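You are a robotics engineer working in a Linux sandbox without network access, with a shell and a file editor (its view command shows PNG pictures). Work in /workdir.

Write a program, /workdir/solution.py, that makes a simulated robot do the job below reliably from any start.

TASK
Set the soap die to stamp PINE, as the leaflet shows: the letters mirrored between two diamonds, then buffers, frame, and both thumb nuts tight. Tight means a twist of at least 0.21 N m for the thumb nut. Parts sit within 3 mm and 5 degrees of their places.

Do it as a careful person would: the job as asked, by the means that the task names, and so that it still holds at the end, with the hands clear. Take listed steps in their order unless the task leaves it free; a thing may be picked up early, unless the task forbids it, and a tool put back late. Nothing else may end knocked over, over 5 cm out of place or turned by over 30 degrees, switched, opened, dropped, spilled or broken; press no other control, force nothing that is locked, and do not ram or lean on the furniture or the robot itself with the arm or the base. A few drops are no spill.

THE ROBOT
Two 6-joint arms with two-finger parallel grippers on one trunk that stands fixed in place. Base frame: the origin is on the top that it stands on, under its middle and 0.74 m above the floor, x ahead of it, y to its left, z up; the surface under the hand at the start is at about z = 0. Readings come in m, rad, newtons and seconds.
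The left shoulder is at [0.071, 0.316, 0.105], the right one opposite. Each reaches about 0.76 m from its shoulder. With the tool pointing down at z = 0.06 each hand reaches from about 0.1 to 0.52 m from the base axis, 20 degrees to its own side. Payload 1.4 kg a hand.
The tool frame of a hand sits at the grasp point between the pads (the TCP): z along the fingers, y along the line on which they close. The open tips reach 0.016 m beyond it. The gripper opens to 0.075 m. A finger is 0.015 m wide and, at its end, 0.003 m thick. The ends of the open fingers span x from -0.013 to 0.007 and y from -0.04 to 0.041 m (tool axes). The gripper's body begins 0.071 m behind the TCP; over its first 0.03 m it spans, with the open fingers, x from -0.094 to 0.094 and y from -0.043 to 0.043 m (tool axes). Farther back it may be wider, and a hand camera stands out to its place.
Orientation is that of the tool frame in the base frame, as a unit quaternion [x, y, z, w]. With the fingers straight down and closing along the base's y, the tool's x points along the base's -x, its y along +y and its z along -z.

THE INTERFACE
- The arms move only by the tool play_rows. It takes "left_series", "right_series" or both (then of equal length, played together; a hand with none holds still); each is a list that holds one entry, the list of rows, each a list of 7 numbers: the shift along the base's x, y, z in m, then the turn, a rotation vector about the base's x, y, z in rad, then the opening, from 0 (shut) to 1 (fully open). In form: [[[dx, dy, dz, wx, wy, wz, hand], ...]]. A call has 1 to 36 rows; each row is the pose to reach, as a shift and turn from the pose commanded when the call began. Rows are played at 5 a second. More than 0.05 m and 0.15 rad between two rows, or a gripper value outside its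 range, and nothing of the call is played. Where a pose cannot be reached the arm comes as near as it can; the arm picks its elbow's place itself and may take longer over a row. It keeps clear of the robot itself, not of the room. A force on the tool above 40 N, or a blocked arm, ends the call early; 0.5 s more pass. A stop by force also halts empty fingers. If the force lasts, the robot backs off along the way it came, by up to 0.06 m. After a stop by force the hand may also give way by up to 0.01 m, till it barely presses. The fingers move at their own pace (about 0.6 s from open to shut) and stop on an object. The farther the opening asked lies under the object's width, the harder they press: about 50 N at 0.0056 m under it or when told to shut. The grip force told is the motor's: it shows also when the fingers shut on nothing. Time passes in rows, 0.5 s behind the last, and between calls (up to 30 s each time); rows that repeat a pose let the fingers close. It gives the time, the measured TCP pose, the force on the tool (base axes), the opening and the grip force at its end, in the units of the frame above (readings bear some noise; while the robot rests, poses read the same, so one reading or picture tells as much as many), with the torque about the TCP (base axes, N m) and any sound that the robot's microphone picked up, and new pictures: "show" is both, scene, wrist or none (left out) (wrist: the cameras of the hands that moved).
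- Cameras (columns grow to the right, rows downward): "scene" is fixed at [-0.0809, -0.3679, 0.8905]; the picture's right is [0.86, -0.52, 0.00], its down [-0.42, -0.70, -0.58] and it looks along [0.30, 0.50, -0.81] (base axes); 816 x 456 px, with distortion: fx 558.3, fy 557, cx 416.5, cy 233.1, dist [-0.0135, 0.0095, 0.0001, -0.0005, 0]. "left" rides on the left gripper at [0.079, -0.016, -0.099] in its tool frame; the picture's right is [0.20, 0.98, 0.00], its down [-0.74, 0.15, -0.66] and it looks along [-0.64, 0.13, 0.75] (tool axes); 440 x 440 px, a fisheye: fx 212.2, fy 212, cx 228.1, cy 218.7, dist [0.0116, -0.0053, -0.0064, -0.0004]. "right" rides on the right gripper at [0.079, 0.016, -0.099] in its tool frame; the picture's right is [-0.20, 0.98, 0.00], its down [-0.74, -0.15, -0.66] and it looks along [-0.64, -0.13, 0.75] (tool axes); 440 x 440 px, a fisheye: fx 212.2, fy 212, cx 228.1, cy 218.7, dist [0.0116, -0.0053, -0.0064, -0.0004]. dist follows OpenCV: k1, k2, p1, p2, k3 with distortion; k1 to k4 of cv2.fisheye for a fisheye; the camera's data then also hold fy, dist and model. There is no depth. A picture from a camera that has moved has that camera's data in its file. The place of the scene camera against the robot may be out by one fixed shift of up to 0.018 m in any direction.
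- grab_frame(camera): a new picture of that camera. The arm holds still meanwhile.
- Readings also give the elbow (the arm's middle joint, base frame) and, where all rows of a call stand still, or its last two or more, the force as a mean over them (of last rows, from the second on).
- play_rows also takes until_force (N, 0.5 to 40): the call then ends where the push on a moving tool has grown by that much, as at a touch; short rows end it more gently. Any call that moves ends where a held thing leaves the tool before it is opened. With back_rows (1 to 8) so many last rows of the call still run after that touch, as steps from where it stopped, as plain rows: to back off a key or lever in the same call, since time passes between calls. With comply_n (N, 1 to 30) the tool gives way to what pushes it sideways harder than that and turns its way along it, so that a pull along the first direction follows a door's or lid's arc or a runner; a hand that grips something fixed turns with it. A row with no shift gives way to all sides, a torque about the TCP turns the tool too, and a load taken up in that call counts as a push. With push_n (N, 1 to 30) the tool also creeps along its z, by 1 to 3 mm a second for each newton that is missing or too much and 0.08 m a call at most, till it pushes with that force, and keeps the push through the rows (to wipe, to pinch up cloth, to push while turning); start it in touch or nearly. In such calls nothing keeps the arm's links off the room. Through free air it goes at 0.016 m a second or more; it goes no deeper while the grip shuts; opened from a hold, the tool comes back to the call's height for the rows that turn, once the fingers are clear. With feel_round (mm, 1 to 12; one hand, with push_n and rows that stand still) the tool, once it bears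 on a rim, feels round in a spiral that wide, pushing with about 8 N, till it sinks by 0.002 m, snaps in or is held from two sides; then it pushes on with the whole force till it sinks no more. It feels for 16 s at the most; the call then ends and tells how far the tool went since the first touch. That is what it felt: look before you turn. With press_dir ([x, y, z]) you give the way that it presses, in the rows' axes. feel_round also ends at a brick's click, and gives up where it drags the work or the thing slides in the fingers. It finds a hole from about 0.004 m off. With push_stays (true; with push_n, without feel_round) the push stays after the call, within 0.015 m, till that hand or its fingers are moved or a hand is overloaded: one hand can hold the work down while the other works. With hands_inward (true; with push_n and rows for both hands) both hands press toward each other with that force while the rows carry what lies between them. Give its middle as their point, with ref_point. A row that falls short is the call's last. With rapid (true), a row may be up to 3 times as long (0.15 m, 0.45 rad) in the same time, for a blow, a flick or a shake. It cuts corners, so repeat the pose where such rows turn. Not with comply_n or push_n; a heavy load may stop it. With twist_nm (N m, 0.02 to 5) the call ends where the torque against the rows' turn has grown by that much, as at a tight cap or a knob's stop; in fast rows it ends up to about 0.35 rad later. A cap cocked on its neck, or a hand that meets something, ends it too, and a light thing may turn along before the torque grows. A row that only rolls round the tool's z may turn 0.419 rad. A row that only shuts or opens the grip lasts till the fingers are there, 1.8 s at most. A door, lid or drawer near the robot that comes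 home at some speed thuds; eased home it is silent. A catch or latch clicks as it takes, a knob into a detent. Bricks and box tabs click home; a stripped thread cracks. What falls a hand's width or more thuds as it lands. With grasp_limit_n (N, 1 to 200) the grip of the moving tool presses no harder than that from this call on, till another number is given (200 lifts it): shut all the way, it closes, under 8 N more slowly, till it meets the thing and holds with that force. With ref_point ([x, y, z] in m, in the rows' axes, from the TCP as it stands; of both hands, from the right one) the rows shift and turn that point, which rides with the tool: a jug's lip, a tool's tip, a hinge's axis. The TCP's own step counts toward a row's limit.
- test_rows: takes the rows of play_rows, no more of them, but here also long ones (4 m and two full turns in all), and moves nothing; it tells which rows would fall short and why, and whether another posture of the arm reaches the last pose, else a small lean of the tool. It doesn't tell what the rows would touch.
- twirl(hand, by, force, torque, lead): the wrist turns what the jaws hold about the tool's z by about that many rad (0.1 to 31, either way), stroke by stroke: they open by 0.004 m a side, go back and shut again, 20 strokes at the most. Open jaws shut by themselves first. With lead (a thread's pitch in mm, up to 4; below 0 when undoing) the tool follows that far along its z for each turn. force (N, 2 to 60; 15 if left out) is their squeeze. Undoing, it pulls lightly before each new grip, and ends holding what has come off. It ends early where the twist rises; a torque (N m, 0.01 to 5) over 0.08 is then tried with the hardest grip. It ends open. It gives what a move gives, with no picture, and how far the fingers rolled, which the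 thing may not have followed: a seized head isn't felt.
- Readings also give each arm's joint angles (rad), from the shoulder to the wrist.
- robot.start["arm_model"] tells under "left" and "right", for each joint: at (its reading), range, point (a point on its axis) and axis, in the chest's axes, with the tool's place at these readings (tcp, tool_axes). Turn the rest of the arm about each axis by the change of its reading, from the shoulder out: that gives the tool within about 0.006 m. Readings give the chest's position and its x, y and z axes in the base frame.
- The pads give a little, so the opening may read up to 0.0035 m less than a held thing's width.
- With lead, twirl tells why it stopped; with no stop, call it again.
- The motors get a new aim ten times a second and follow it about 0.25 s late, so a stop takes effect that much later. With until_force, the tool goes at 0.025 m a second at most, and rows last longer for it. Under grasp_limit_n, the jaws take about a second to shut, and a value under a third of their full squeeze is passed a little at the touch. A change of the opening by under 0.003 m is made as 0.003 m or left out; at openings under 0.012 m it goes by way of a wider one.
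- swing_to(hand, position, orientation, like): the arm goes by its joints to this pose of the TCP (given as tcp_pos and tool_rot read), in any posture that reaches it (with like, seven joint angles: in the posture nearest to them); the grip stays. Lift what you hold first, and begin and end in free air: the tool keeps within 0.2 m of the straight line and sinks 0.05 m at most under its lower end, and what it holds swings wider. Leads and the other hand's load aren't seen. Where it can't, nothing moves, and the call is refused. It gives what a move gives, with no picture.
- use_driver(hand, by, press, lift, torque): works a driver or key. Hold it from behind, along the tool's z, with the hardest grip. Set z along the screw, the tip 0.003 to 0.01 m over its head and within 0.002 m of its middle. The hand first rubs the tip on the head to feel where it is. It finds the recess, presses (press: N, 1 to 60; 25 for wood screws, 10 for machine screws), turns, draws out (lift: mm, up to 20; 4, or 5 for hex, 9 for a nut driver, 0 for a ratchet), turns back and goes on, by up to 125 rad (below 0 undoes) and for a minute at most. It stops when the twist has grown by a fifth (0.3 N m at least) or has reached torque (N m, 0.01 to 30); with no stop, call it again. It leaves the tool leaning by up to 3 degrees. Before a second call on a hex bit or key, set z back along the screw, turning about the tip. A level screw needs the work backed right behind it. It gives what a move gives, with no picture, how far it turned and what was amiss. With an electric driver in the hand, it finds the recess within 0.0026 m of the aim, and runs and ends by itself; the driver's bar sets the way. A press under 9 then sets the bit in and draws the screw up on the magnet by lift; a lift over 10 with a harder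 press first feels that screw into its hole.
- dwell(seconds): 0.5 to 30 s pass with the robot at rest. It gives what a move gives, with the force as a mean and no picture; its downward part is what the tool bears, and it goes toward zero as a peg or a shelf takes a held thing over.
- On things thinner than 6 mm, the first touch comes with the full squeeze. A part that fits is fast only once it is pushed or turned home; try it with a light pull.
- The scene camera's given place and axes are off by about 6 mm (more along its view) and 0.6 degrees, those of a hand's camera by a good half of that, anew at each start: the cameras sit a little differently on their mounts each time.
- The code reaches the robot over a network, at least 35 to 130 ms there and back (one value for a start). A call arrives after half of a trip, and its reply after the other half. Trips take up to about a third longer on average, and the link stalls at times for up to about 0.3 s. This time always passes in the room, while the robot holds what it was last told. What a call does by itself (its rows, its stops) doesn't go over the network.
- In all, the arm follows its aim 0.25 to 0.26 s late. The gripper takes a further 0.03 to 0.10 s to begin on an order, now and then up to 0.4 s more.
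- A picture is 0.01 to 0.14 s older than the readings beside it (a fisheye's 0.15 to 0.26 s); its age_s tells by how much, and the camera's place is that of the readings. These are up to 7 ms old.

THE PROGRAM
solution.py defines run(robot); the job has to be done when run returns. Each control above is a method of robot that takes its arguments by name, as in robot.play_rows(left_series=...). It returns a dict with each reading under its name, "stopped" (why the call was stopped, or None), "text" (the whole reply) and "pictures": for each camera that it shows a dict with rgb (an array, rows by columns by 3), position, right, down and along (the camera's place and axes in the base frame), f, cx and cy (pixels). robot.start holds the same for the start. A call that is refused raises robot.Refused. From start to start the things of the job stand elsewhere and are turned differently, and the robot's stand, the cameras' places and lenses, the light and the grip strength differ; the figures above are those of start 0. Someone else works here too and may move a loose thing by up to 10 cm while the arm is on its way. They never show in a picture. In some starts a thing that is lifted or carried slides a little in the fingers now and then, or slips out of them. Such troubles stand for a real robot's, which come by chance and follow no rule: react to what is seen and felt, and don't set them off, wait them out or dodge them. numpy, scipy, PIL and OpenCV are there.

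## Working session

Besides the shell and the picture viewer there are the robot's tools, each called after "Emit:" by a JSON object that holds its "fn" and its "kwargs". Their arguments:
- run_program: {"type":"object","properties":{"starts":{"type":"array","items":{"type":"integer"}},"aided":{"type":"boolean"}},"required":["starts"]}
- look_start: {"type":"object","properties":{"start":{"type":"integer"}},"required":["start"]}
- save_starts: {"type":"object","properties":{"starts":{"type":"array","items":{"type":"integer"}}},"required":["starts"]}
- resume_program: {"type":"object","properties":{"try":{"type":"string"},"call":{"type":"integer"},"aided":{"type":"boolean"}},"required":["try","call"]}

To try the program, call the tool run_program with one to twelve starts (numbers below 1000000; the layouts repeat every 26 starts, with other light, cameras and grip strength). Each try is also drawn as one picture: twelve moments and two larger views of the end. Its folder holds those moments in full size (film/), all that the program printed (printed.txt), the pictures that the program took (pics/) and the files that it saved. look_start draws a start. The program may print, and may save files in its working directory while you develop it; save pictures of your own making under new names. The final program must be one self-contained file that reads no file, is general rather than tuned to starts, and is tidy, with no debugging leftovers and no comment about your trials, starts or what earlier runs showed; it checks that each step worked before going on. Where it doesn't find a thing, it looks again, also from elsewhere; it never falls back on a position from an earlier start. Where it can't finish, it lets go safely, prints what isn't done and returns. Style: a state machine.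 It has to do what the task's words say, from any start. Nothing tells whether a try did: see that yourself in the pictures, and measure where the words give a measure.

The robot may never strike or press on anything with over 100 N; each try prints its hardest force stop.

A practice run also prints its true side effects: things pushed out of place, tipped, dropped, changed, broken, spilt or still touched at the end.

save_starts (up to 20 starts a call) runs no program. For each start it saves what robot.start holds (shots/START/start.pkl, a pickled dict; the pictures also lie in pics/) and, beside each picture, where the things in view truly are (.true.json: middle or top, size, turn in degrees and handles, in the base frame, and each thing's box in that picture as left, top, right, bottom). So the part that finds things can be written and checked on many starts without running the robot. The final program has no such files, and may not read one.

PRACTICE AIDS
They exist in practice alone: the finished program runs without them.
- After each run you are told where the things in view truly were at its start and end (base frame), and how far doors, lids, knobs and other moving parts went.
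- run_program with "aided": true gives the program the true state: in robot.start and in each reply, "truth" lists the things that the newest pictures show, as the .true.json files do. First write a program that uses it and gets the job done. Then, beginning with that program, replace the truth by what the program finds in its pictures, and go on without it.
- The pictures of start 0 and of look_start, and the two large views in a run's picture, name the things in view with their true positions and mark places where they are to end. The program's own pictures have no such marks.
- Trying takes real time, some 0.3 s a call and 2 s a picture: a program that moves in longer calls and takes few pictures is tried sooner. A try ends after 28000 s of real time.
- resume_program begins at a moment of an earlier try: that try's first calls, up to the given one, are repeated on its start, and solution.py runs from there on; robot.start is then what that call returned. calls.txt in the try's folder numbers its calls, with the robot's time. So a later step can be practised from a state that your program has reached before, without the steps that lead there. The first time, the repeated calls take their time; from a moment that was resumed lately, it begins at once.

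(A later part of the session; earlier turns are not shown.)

```bash
cd /workdir && ls src exp tmp | head -150 && wc -l src/*.py
```

```text
exp:
common.py
dev.py
e1.py
e2.py
e20.py
e3.py
e4.py
e5.py
e6.py
e7.py
e8.py
e9.py

src:
10_geometry.py
20_arm.py
30_view.py
40_shapes.py
45_fit.py
50_calibration.py
60_finding.py
70_motion.py
75_grasps.py
80_scene.py
85_hands.py
90_job.py

tmp:
a.png
a1.py
a2.py
a3.py
a4.py
a5.py
a6.py
aim_021_start0.pkl
aim_021_start1.pkl
aim_021_start13.pkl
aim_021_start14.pkl
aim_021_start18.pkl
aim_021_start19.pkl
aim_021_start2.pkl
aim_021_start23.pkl
aim_021_start4.pkl
aim_021_start5.pkl
aim_021_start7.pkl
aim_021_start8.pkl
aimset.py
b1.py
b2.py
b3.py
b4.py
b5.py
b6.py
b7.py
b8.py
b9.py
blockviews.pkl
c1.py
c10.py
c2.py
c3.py
c4.py
c5.py
c6.py
c7.py
c8.py
c9.py
cache.py
cal.pkl
cams0.pkl
d1.py
d2.py
d3.py
d4.py
d5.py
dabs.py
dev.py
die.png
e1.py
e2.py
e3.py
e4.py
e5.py
e6.py
e7.py
e8.py
e9.py
ed.py
f1.py
f2.py
f3.py
gt1.py
gt2.py
gt3.py
gt4.py
gt5.py
gt6.py
gt7.py
gt8.py
gt_021_start1.pkl
gt_021_start19.pkl
gt_021_start23.pkl
gt_023_start0.pkl
gt_023_start13.pkl
gt_023_start14.pkl
gt_023_start18.pkl
gt_023_start2.pkl
gt_023_start4.pkl
gt_023_start5.pkl
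gt_023_start7.pkl
gt_023_start8.pkl
gtsets.pkl
leaf.png
lib_023.py
loosenuts.pkl
lug.pkl
mv.py
n1.py
n2.py
n3.py
nutset.pkl
nutset.py
o1
o1.txt
o2
o2.txt
o3
o4
s.png
sheet0.png
sheet1.png
sol_024.py
t1.py
t10.py
t2.py
t3.py
t4.py
t5.py
t6.py
t7.py
t8.py
t9.py
tr.py
truths.py
v1.py
v2.py
v3.py
v4.py
    89 src/10_geometry.py
   149 src/20_arm.py
    91 src/30_view.py
   149 src/40_shapes.py
    79 src/45_fit.py
    93 src/50_calibration.py
   219 src/60_finding.py
   210 src/70_motion.py
   260 src/75_grasps.py
   177 src/80_scene.py
    90 src/85_hands.py
   567 src/90_job.py
  2173 total
```

```bash
cd /workdir && cat src/90_job.py
```

```text
# ---------------------------------------------------------------- the job

POCKET_PITCH, POCKET_DEPTH = 0.026, 0.008
FRAME_BED = DIE_HEIGHT + 2 * BUFFER.half[2]
NUT_BED = FRAME_BED + 2 * FRAME.half[2]
THREAD_LENGTH = 0.009
SEATING_TWIST, TIGHT_TWIST = 0.25, 0.33
DAB_DEPTH, TOUCH_GIVE = 0.0065, 0.0005
SIDEWAYS = np.array([1, 1, 0, 0, 0, 1])
MOST_TRIES, MOST_RELAYS, MOST_DABS, MOST_TURNS = 12, 8, 12, 12
SURVEY_BEARINGS = ((20, -50), (-10, 0), (-50, 48))
SWEEP = ((0, 0, 0.14, 0, -85), (8, -0.03, 0.09, 0, -45), (-8, 0.04, 0.12, 12, 0), (0, 0, 0.09, 0, 50), (0, 0, 0.13, 0, 90))
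BOTH_WAYS_UP = (BLOCKS['I'], BLOCKS['N'], BLOCKS['diamond'], FRAME)


@dataclass(eq=False)
class Step:
    """A part and its seat: x along the die, the heights of its foot there and where it first meets the die."""
    name: str
    shape: Shape
    x: float
    bed: float
    entry: float
    body: Body = None
    tight: bool = False
    tries: int = 0
    relays: int = 0

    @property
    def rim(self):
        return self.entry - self.bed

    def seat(self, die):
        return die @ flat(self.x, 0, self.bed + self.shape.half[2] - DIE_TOP)

    def takes(self, T, die):
        """Whether a part at this pose is on the seat; a loose nut may be anywhere on its thread."""
        off = step_to(self.seat(die), T)
        if self.shape.round:
            off[3:] = lean(T), 0, 0
        elif self.shape in BOTH_WAYS_UP:
            off[3:] = lean(T), 0, wrap(heading(T) - heading(die), np.pi)
        highest = 2.5 * MM + (THREAD_LENGTH if self.shape is NUT and not self.tight else 0)
        return np.linalg.norm(off[:2]) < 3 * MM and -3 * MM < off[2] < highest and np.linalg.norm(off[3:]) < 6 * DEG


def leaflet_steps(word='PINE'):
    def block(name, pocket):
        return Step(f'{name} in pocket {pocket + 1}', BLOCKS[name], (pocket - 2.5) * POCKET_PITCH,
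                    DIE_HEIGHT - POCKET_DEPTH, DIE_HEIGHT)

    studs = (('left', -STUD_X), ('right', STUD_X))
    return ([block(letter, 4 - k) for k, letter in enumerate(word)] + [block('diamond', k) for k in (0, 5)]
            + [Step(f'{side} buffer', BUFFER, x, DIE_HEIGHT, STUD_TOP) for side, x in studs]
            + [Step('frame', FRAME, 0, FRAME_BED, STUD_TOP)]
            + [Step(f'{side} thumb nut', NUT, x, NUT_BED, STUD_TOP) for side, x in studs])


class Job:
    """A state machine: each state does one thing, checks it, and returns the next state."""

    def __init__(self, robot):
        self.rig = Rig(robot)
        self.scene = Scene(self.rig)
        self.steps = leaflet_steps()
        # Tightening one nut eases the frame under the other, so the first is tried again.
        self.to_tighten = self.steps[-2:] + self.steps[-2:-1]
        self.step = self.steps[0]
        self.ready = self.examined = self.quitting = False
        self.part = self.move = self.carried = self.target = self.drift = self.turner = self.clue = None
        self.type_heading = self.turns = 0

    def run(self):
        state = self.survey
        while state:
            state = self.advance(state)

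    def advance(self, state):
        try:
            return state()
        except (Setback, self.rig.robot.Refused) as trouble:
            print(f'{self.step.name}: {trouble}')
            self.step.tries += 1
            self.quitting |= self.step.tries >= MOST_TRIES
            if self.step.tries < MOST_TRIES + 3:
                return self.recover
            return self.report if state == self.let_go else self.let_go

    # ---- getting to know the table

    def survey(self):
        rig, scene = self.rig, self.scene
        roll, known = (0, 40, -40)[self.step.tries % 3] * DEG, len(scene.views) if self.step.tries else 0
        for arm in rig.arms:
            arm.grip = FULL_OPENING
        for bearings in SURVEY_BEARINGS:
            rig.follow({arm: route(arm, posture(arm, polar_pose(arm, bearing * DEG, 0.22, 0.18, 10 * DEG, roll)))
                        for arm, bearing in zip(rig.arms, bearings)})
            for arm in rig.arms:
                scene.overview(arm)
        rig.park(rig.arms)
        scene.learn_cameras()
        scene.find_landmarks(scene.views[known:])
        if DIE not in scene.marks:
            raise Setback('the die is not to be seen')
        return self.learn_arms

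    def learn_arms(self):
        """Each arm looks at a landmark from several postures, which shows how it is off its readings."""
        scene = self.scene
        for arm in self.rig.arms:
            marks = sorted(scene.marks.values(), key=lambda mark: arm.radius(mark.place))
            mark = scene.die if scene.nearest_arm(scene.die.place) is arm else marks[0]
            azimuth, radius = arm.azimuth(mark.place), np.clip(arm.radius(mark.place), 0.22, 0.33)
            seen = []
            for turn, out, height, tilt, roll in SWEEP:
                self.rig.go(arm, posture(arm, polar_pose(arm, azimuth + turn * DEG, radius + out, height,
                                                         tilt * DEG, roll * DEG)))
                seen += scene.sight_landmarks(scene.overview(arm))
            if seen.count(mark) < 2 and arm.radius(mark.place) < 0.45:
                del scene.marks[mark.shape]
                raise Setback(f'the {mark.shape.name} is not where it was')
        return self.tie_arms

    def tie_arms(self):
        """Each arm looks from above at every landmark within its reach, so that both agree on places."""
        rig, scene = self.rig, self.scene
        scene.leaflet = find_leaflet(scene.views, scene.die.T)
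        for arm in rig.arms:
            rig.make_room(arm)
            for mark in sorted(scene.marks.values(), key=lambda mark: arm.azimuth(mark.place)):
                place = scene.before_leaflet(mark.place)
                for back, height, roll in ((0.06, 0.18, -35), (0, 0.12, 35)) * bool(arm.radius(place) < 0.64):
                    q = viewpoint(arm, place + back * unit(arm.foot - place), height, roll * DEG)
                    if rig.allows(arm, route(arm, q)):
                        rig.go(arm, q)
                        scene.find_landmarks([scene.overview(arm)])
        scene.calibrate()
        scene.leaflet = find_leaflet(scene.views, scene.die.T)
        return self.take_stock

    def take_stock(self):
        scene = self.scene
        if FRAME in scene.marks:
            scene.note(Body(FRAME, scene.marks[FRAME].T))
        scene.find_stands(scene.views)
        if TRAY in scene.marks:
            for roll in (-40, 40):
                scene.scan(self.look_at(scene.home(self.step.shape), 0.13, roll), BLOCKS.values())
        for view in scene.views:
            scene.scan(view, (BUFFER, NUT))
        self.type_heading = next((heading(body.T) for body in scene.loose if body.shape.name in 'EL'), 0)
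        self.ready = True
        return self.choose

    def look_at(self, place, height, roll):
        arm = self.scene.nearest_arm(place)
        arm.grip = FULL_OPENING
        self.rig.go(arm, viewpoint(arm, place, height, roll * DEG))
        return self.rig.look(arm)

    # ---- finding the next part

    def choose(self):
        step = next((step for step in self.steps if not step.body), None)
        if step:
            self.step = step
            return self.locate
        if self.to_tighten:
            self.step = self.to_tighten[0]
            return self.reach_nut
        return self.finish

    def candidates(self):
        return [body for body in self.scene.loose if body.shape is self.step.shape]

    def locate(self):
        if not self.candidates():
            return self.search
        near = (self.step.seat(self.scene.die.T) if self.clue is None else self.clue)[:3, 3]
        self.part = min(self.candidates(), key=lambda body: np.linalg.norm(body.place - near))
        if not self.part.sure:
            return self.examine
        return self.accept if self.step.takes(self.part.T, self.scene.die.T) else self.plan

    def lookouts(self):
        """Places to look at, each with a height and a roll: where the part last was, where it is kept,
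        round both, and then all over the table."""
        spots = [None if self.clue is None else self.clue[:3, 3], self.scene.home(self.step.shape)]
        spots = [spot for spot in spots if spot is not None]
        yield from ((spot, height, roll) for spot in spots for height, roll in ((0.17, 0), (0.13, -60), (0.13, 60)))
        yield from ((spot + np.r_[offset, 0], 0.15, 0) for spot in spots for offset in circle(0.09, corners=4))
        for arm in self.rig.arms:
            for radius, bearings in ((0.2, (25, -15, -60)), (0.36, (-45, -15, 10))):
                for bearing in np.sign(arm.foot[1]) * np.array(bearings) * DEG:
                    yield polar_pose(arm, bearing, radius, 0)[:3, 3], 0.16, (-40, 40)[self.step.tries % 2]

    def search(self):
        scene = self.scene
        for place, height, roll in self.lookouts():
            view = self.look_at(scene.before_leaflet(place), height, roll)
            scene.weed(view)
            scene.find_stands([view])
            scene.scan(view, [self.step.shape])
            if self.candidates():
                self.examined = True
                return self.locate
        scene.phantoms.clear()
        self.step.tries += 2
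        raise Setback('the part is not to be seen')

    def examine(self):
        """Looks closely at a part from two sides, to see how it lies."""
        scene, part = self.scene, self.part
        scene.forget(part)
        views = [self.look_at(scene.before_leaflet(part.place), 0.088, roll) for roll in (-45, 45)]
        blockers = [body for body in scene.obstacles() if body.sure]
        if part.shape.round:
            places = [place for view in views for place in round_places(view, part.shape)]
            place = min(places, key=lambda place: np.linalg.norm(place - part.place), default=part.place)
            found = fit_round(part.shape, place, views, blockers)
        else:
            found = fit_leaning(part.shape, part.T, views, blockers)
        self.last = found
        if found.good(0.5, 60) and (not part.shape.round or any(has_colour(view, part.shape, found.T) for view in views)):
            scene.note(Body(part.shape, found.T))
        if not any(np.linalg.norm(body.place - part.place) < 0.012 for body in self.candidates()):
            scene.phantoms.append(part)
        self.examined = True
        return self.locate

    # ---- picking it up

    def plan(self):
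        scene, part = self.scene, self.part
        if part.shape in BOTH_WAYS_UP:
            way = heading(scene.die.T) if part.shape is FRAME else self.type_heading
            if np.cos(heading(part.T) - (way if self.clue is None else heading(self.clue))) < 0:
                part.T = part.T @ flat(yaw=np.pi)
        self.move = self.allowed_move(lambda: Planner(scene, part, self.step.seat(scene.die.T), self.step.relays).move())
        if not self.move:
            self.lose_part()
            scene.loose = [body for body in scene.loose if body.sure or np.linalg.norm(body.place - part.place) > 0.1]
            raise Setback('there is no way to take the part')
        part.T = self.move.start
        return self.reach

    def allowed_move(self, planner):
        """The first of a planner's moves at whose ends the arm keeps clear of the robot itself."""
        for move in itertools.islice(iter(planner, None), 20):
            self.rig.make_room(move.arm)
            ends = [move.goal] if self.carried else [move.start, move.goal]
            refused = [end @ move.hold for end in ends
                       if not self.rig.allows(move.arm, route(move.arm, posture(move.arm, end @ move.hold)))]
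            if not refused:
                return move
            move.arm.barred += refused
        for arm in self.rig.arms:
            arm.barred.clear()

    def lose_part(self):
        self.scene.forget(self.part)
        self.clue = self.part.T

    def sight_part(self, shift_mm, reaches):
        """Sharpens the pose of the part that is to be taken with a new picture."""
        part, view = self.part, self.rig.look(self.move.arm)
        level = lean(part.T) < 3 * DEG
        prior = spread((shift_mm, shift_mm, 0.5), (0.5, 0.5, 4)) if level else spread((shift_mm, shift_mm, 1.5), 3)
        found = self.last = fit(part.shape, part.T, [view], prior, self.scene.obstacles(without=part), reaches)
        self.off = step_to(part.T, found.T)
        astray = np.linalg.norm(found.T[:3, 3] - part.place) > (0.015 if self.examined else 0.006)
        if astray or not found.good(0.45, 20):
            self.lose_part()
            self.scene.weed(view)
            self.scene.find_stands([view])
            self.scene.scan(view, [part.shape])
            self.examined = True
            raise Setback('the part is not where it was')
        part.T = found.T
        return view

    def reach(self):
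        rig, arm, hold = self.rig, self.move.arm, self.move.hold
        arm.grip = min(self.move.width + PICK_SPARE, FULL_OPENING)
        rig.go(arm, climb(arm, posture(arm, self.part.T @ hold), HAND_HULL)[-1])
        self.sight_part(6, (12, 8, 4, 2, 2))
        rig.settle(arm, shifted(self.part.T @ hold, 0.02 * Z), tries=1, speed=0.012)
        self.sight_part(2.5, (6, 3, 2))
        rig.settle(arm, self.part.T @ hold, 1.2 * MM, 4)
        if np.linalg.norm(step_to(arm.tool, self.part.T @ hold)[:3] * [0.8, 0.8, 1]) > 3.5 * MM:
            arm.barred.append(self.part.T @ hold)
            self.lose_part()
            raise Setback('the fingers do not get round the part')
        return self.grasp

    def grasp(self):
        move, shape = self.move, self.part.shape
        view = self.sight_part(1.5, (4, 2, 2))
        self.lose_part()
        self.rig.set_grip(move.arm, 0, grasp_limit_n=GRIP_FORCE.get(shape, HARDEST_GRIP))
        # The fingers centre the part and square it to their faces; along them it stays as it was seen.
        slack = step_to(inv(move.hold), inv(view.tool) @ self.part.T) * [1, 0, 1, 0, 1, 0]
        carried = Carried(move.arm, shape, move.width, moved(inv(move.hold), slack))
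        if not carried.present:
            move.arm.barred.append(view.tool)
            raise Setback('the fingers have missed the part')
        self.carried = carried
        self.rig.lift(move.arm, carried.hull)
        return self.carry

    # ---- bringing it to its place

    def sight_carried(self):
        view = self.rig.look(self.carried.arm)
        self.carried.sight(view, self.scene.obstacles())
        return view

    def carry(self):
        move, carried = self.move, self.carried
        self.sight_carried()
        above = shifted(move.goal, (self.step.rim if move.final else 0) * Z) @ inv(carried.T)
        self.rig.go(move.arm, climb(move.arm, posture(move.arm, above), carried.hull)[-1], carried.hull)
        return self.aim if move.final else self.lay_down

    def lay_down(self):
        """Sets the part on the table, to take it up again in a better way."""
        move, carried, view = self.move, self.carried, self.sight_carried()
        reach = carried.shape.half[:2] + 0.02
        around = apply(upright(move.goal, 0), np.c_[reach * np.mgrid[-1:1:15j, -1:1:15j].reshape(2, -1).T, np.zeros(225)])
        self.taken = np.mean(view.sees(around, [carried.body]) & ~shows_table(view, around))
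        if self.taken > 0.25:
            self.scene.clutter.append(Body(carried.shape, move.goal))
            raise Setback('the spot on the table is not free')
        low = posture(move.arm, shifted(move.goal, 0.008 * Z) @ inv(carried.T))
        self.rig.follow({move.arm: climb(move.arm, low, carried.hull)[::-1]}, 0.012)
        self.rig.straight(move.arm, shifted(move.goal, -2 * MM * Z) @ inv(carried.T), 0.004)
        laid = self.release()
        self.step.relays += 1
        self.clue, self.examined = shifted(move.rest, (laid.place - move.goal[:3, 3]) * [1, 1, 0]), True
        self.scene.note(Body(laid.shape, self.clue, sure=lean(laid.T) < 5 * DEG))
        if self.step.relays > MOST_RELAYS:
            raise Setback('the part is not to be had in a good grip')
        return self.recover if self.quitting else self.locate

    def release(self):
        carried, body = self.carried, self.carried.body
        self.carried, self.clue = None, body.T
        self.rig.set_grip(carried.arm, carried.width + RELEASE_SPARE)
        self.rig.lift(carried.arm)
        return body

    def sight_seat(self):
        """Finds the tool's pose that puts the held part on its seat, from a view that has both."""
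        die = self.scene.die_in(self.sight_carried(), [self.carried.body])
        self.target = die @ inv(self.scene.die.T) @ self.move.goal @ inv(self.carried.T)
        posture(self.move.arm, self.target)

    def aim(self):
        arm = self.move.arm
        self.sight_seat()
        for _ in range(3):
            self.rig.settle(arm, shifted(self.target, (self.step.rim + 0.006) * Z), tries=1, speed=0.012)
            self.sight_seat()
            miss = step_to(arm.tool, self.target)
            if np.linalg.norm(miss[:2]) < 2.5 * MM and np.linalg.norm(miss[3:]) < 2 * DEG:
                break
        return self.feel_height

    def dab(self, aim, above):
        """Lowers the part from a height till it bears on something. Returns how far it is off the aim."""
        rig, arm, rim = self.rig, self.move.arm, self.step.rim
        rig.settle(arm, shifted(aim, (rim + above) * Z))
        rig.straight(arm, shifted(aim, (rim - DAB_DEPTH) * Z), 0.003)
        self.note_dab(step_to(self.target, arm.tool))
        return step_to(aim, arm.tool)

    def feel_height(self):
        """Touches the part down beside its seat, which tells its height better than a picture does, and
        how the tool drifts on its way down."""
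        arm = self.move.arm
        aside = 0.007 * self.target[:3, 1] if self.step.shape.round else 0.01 * self.scene.die.T[:3, 1]
        off = self.dab(shifted(self.target, aside), 0.006)
        stayed_aside = np.linalg.norm(off[:2]) < 4 * MM
        self.drift = 0.7 * off * SIDEWAYS * stayed_aside
        self.felt = off[2] - self.step.rim + TOUCH_GIVE
        if stayed_aside:
            self.carried.hangs_lower(self.felt)
        self.rig.straight(arm, shifted(arm.tool, 0.005 * Z))
        self.sight_seat()
        return self.insert

    def insert(self):
        """Dabs the part at its seat, a little elsewhere after each miss, till it sinks in."""
        arm = self.move.arm
        search = Search(self.step.shape, self.move.goal[:3, :3])
        for dab in range(MOST_DABS):
            off = self.dab(moved(self.target, search.best() - self.drift), 2.5 * MM)
            if off[2] < self.step.rim - 3.7 * MM:
                return self.start_thread if self.step.shape is NUT else self.press_home
            self.drift = (self.drift + off * SIDEWAYS) / 2
            search.missed(step_to(self.target, arm.tool))
            self.rig.straight(arm, shifted(arm.tool, 3.5 * MM * Z))
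            if dab % 2 == 1:
                self.sight_seat()
        raise Setback('the part does not go in')

    def press_home(self):
        """Presses the part down to its seat, jiggling it where it catches on the way."""
        arm = self.move.arm
        home = shifted(self.target, step_to(self.target, arm.tool)[:3] * [0.7, 0.7, 0] - 4 * MM * Z)
        for jiggle in (1.5 * MM, 2.5 * MM, 3.5 * MM, 0):
            self.rig.straight(arm, home, 0.005)
            height = step_to(self.target, arm.tool)[2]
            self.note_dab(step_to(self.target, arm.tool))
            if height < 3.5 * MM:
                self.release()
                return self.check
            ring = np.c_[circle(jiggle, corners=8), np.full(8, height)]
            self.rig.follow({arm: arm.solve(np.array([shifted(home, offset) for offset in ring]))[0]}, 0.002)
        raise Setback('the part does not go home')

    def start_thread(self):
        """Turns the nut back on its stud as far as the arm goes, and then forward under a light push."""
        arm, stud = self.move.arm, (self.target @ self.carried.T)[:3, 3]
        self.carried, self.clue = None, self.carried.body.T
        turner = Turner(self.rig, arm, stud, shifted(self.target, THREAD_LENGTH * Z))
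        if turner.first - 15 * DEG < turner.roll < turner.last + 15 * DEG:
            with contextlib.suppress(Stopped):
                turner.roll_to(turner.first, 0.003)
                turner.roll_to(turner.last, 0.006, twist_nm=0.4)
        turner.open()
        self.rig.lift(arm)
        return self.check

    # ---- checking

    def is_seated(self, step, view):
        """Whether a view shows a step's part on its seat."""
        scene = self.scene
        others = [scene.die] + scene.studs + [body for body in scene.seated if body is not step.body]
        die = scene.die_in(view, [Body(step.shape, step.seat(scene.die.T))])
        guess = shifted(step.seat(die), (THREAD_LENGTH / 2 if step.shape is NUT and not step.tight else 0) * Z)
        prior = spread((1, 1, 4), 2) if step.shape is NUT else spread((2, 2, 1), (1.5, 1.5, 3))
        found = self.last = fit(step.shape, guess, [view], prior, others, (6, 4, 2, 2))
        self.off = step_to(step.seat(die), found.T)
        return found.good(0.45, 14) and step.takes(found.T, die)

    def confirm(self, step, arm):
        """Looks at a step's seat from where the arm is, and if that is not enough from two more sides."""
        place = step.seat(self.scene.die.T)[:3, 3]
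        return (self.is_seated(step, self.rig.look(arm))
                or any(self.is_seated(step, self.look_at(place, 0.11, roll)) for roll in (-50, 50)))

    def check(self):
        if not self.confirm(self.step, self.move.arm):
            raise Setback('the part is not on its seat')
        return self.accept

    def accept(self):
        self.scene.forget(self.part)
        self.step.body = Body(self.step.shape, self.step.seat(self.scene.die.T))
        self.scene.seated.append(self.step.body)
        self.clue, self.examined = None, False
        for arm in self.rig.arms:
            arm.barred.clear()
        return self.choose

    # ---- tightening

    def reach_nut(self):
        rig, stud = self.rig, self.step.body.place
        arm = min(rig.arms, key=lambda arm: abs(arm.radius(stud) - 0.26))
        arm.grip = TURNING_OPENING
        rig.go(arm, viewpoint(arm, stud, 0.09))
        stud = self.step.seat(self.scene.die_in(rig.look(arm)))[:3, 3]
        turner = self.turner = Turner(rig, arm, stud, hand_down((*stud[:2], TURNING_HEIGHT), arm.azimuth(stud)))
        if turner.last - turner.first < 40 * DEG:
            raise Setback('there is no room to turn the nut')
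        turner.roll, self.turns = turner.first, 0
        rig.go(arm, posture(arm, turner.tools(turner.roll)))
        return self.tighten if self.step.tight else self.run_down

    def run_down(self):
        """One stroke: the fingers take the nut, turn it as far as the arm goes, let go and turn back."""
        turner = self.turner
        self.turns += (turner.last - turner.first) / (2 * np.pi)
        if self.turns > MOST_TURNS:
            self.step.tries += 3
            raise Setback('the nut does not get tight')
        turner.open()
        turner.roll_to(turner.first)
        turner.shut()
        try:
            turner.roll_to(turner.last, 2 * MM, twist_nm=SEATING_TWIST)
        except Stopped:
            return self.tighten
        return self.run_down

    def tighten(self):
        """Turns the nut on in small steps till the twist, beyond that of the idle wrist, is enough."""
        turner = self.turner
        turner.open()
        turner.roll_to(max(turner.first, turner.roll - 75 * DEG))
        idle = self.idle = np.mean([turner.nudge(2 * DEG) for _ in range(5)][1:])
        turner.shut()
        self.twists = []
        while turner.roll < turner.last and len(self.twists) < 20:
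            self.twists.append(turner.nudge(2 * DEG if not self.twists or self.twists[-1] < TIGHT_TWIST else 0.5 * DEG) - idle)
            if len(self.twists) > 1 and min(self.twists[-2:]) > TIGHT_TWIST:
                turner.open()
                self.rig.lift(turner.arm)
                self.step.tight = True
                return self.check_nut
        return self.run_down

    def check_nut(self):
        if not self.confirm(self.step, self.turner.arm):
            self.step.tight = False
            self.step.tries += 3
            raise Setback('the nut is not down on the frame')
        self.to_tighten.pop(0)
        return self.choose

    # ---- after a setback, and at the end

    def recover(self):
        """Gets the hands up, puts down what they hold, and goes on from there."""
        rig, carried = self.rig, self.carried
        if carried and carried.present:
            rig.lift(carried.arm, carried.hull)
            self.move = self.allowed_move(lambda: plan_put_down(self.scene, carried))
            if not self.move:
                raise Setback('there is no place to put the part down')
            return self.carry
        if carried:
            self.carried, self.clue = None, carried.body.T
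        for arm in rig.arms:
            if arm.grip == 0:
                rig.set_grip(arm, arm.opening + 0.012)
            if lowest(arm, arm.q, HAND_HULL) < TRAVEL_HEIGHT - 0.005:
                rig.lift(arm)
        return self.finish if self.quitting else self.choose if self.ready else self.survey

    def let_go(self):
        """The last resort: a held part is lowered on to whatever lies under it and left there."""
        if self.carried:
            arm, body = self.carried.arm, self.carried.body
            with contextlib.suppress(Stopped):
                self.rig.straight(arm, shifted(arm.tool, resting(body.shape, body.T)[:3, 3] - body.place), 0.004, until_force=8)
            self.release()
        return self.report

    def finish(self):
        self.rig.park(self.rig.arms)
        return self.report

    def report(self):
        left = [step.name for step in self.steps if not step.body]
        left += [f'tightening the {step.name}' for step in self.steps[-2:] if not step.tight]
        print('Not done: ' + ', '.join(left) + '.' if left else 'The die is set, and both thumb nuts are tight.')


def run(robot):
    Job(robot).run()
```

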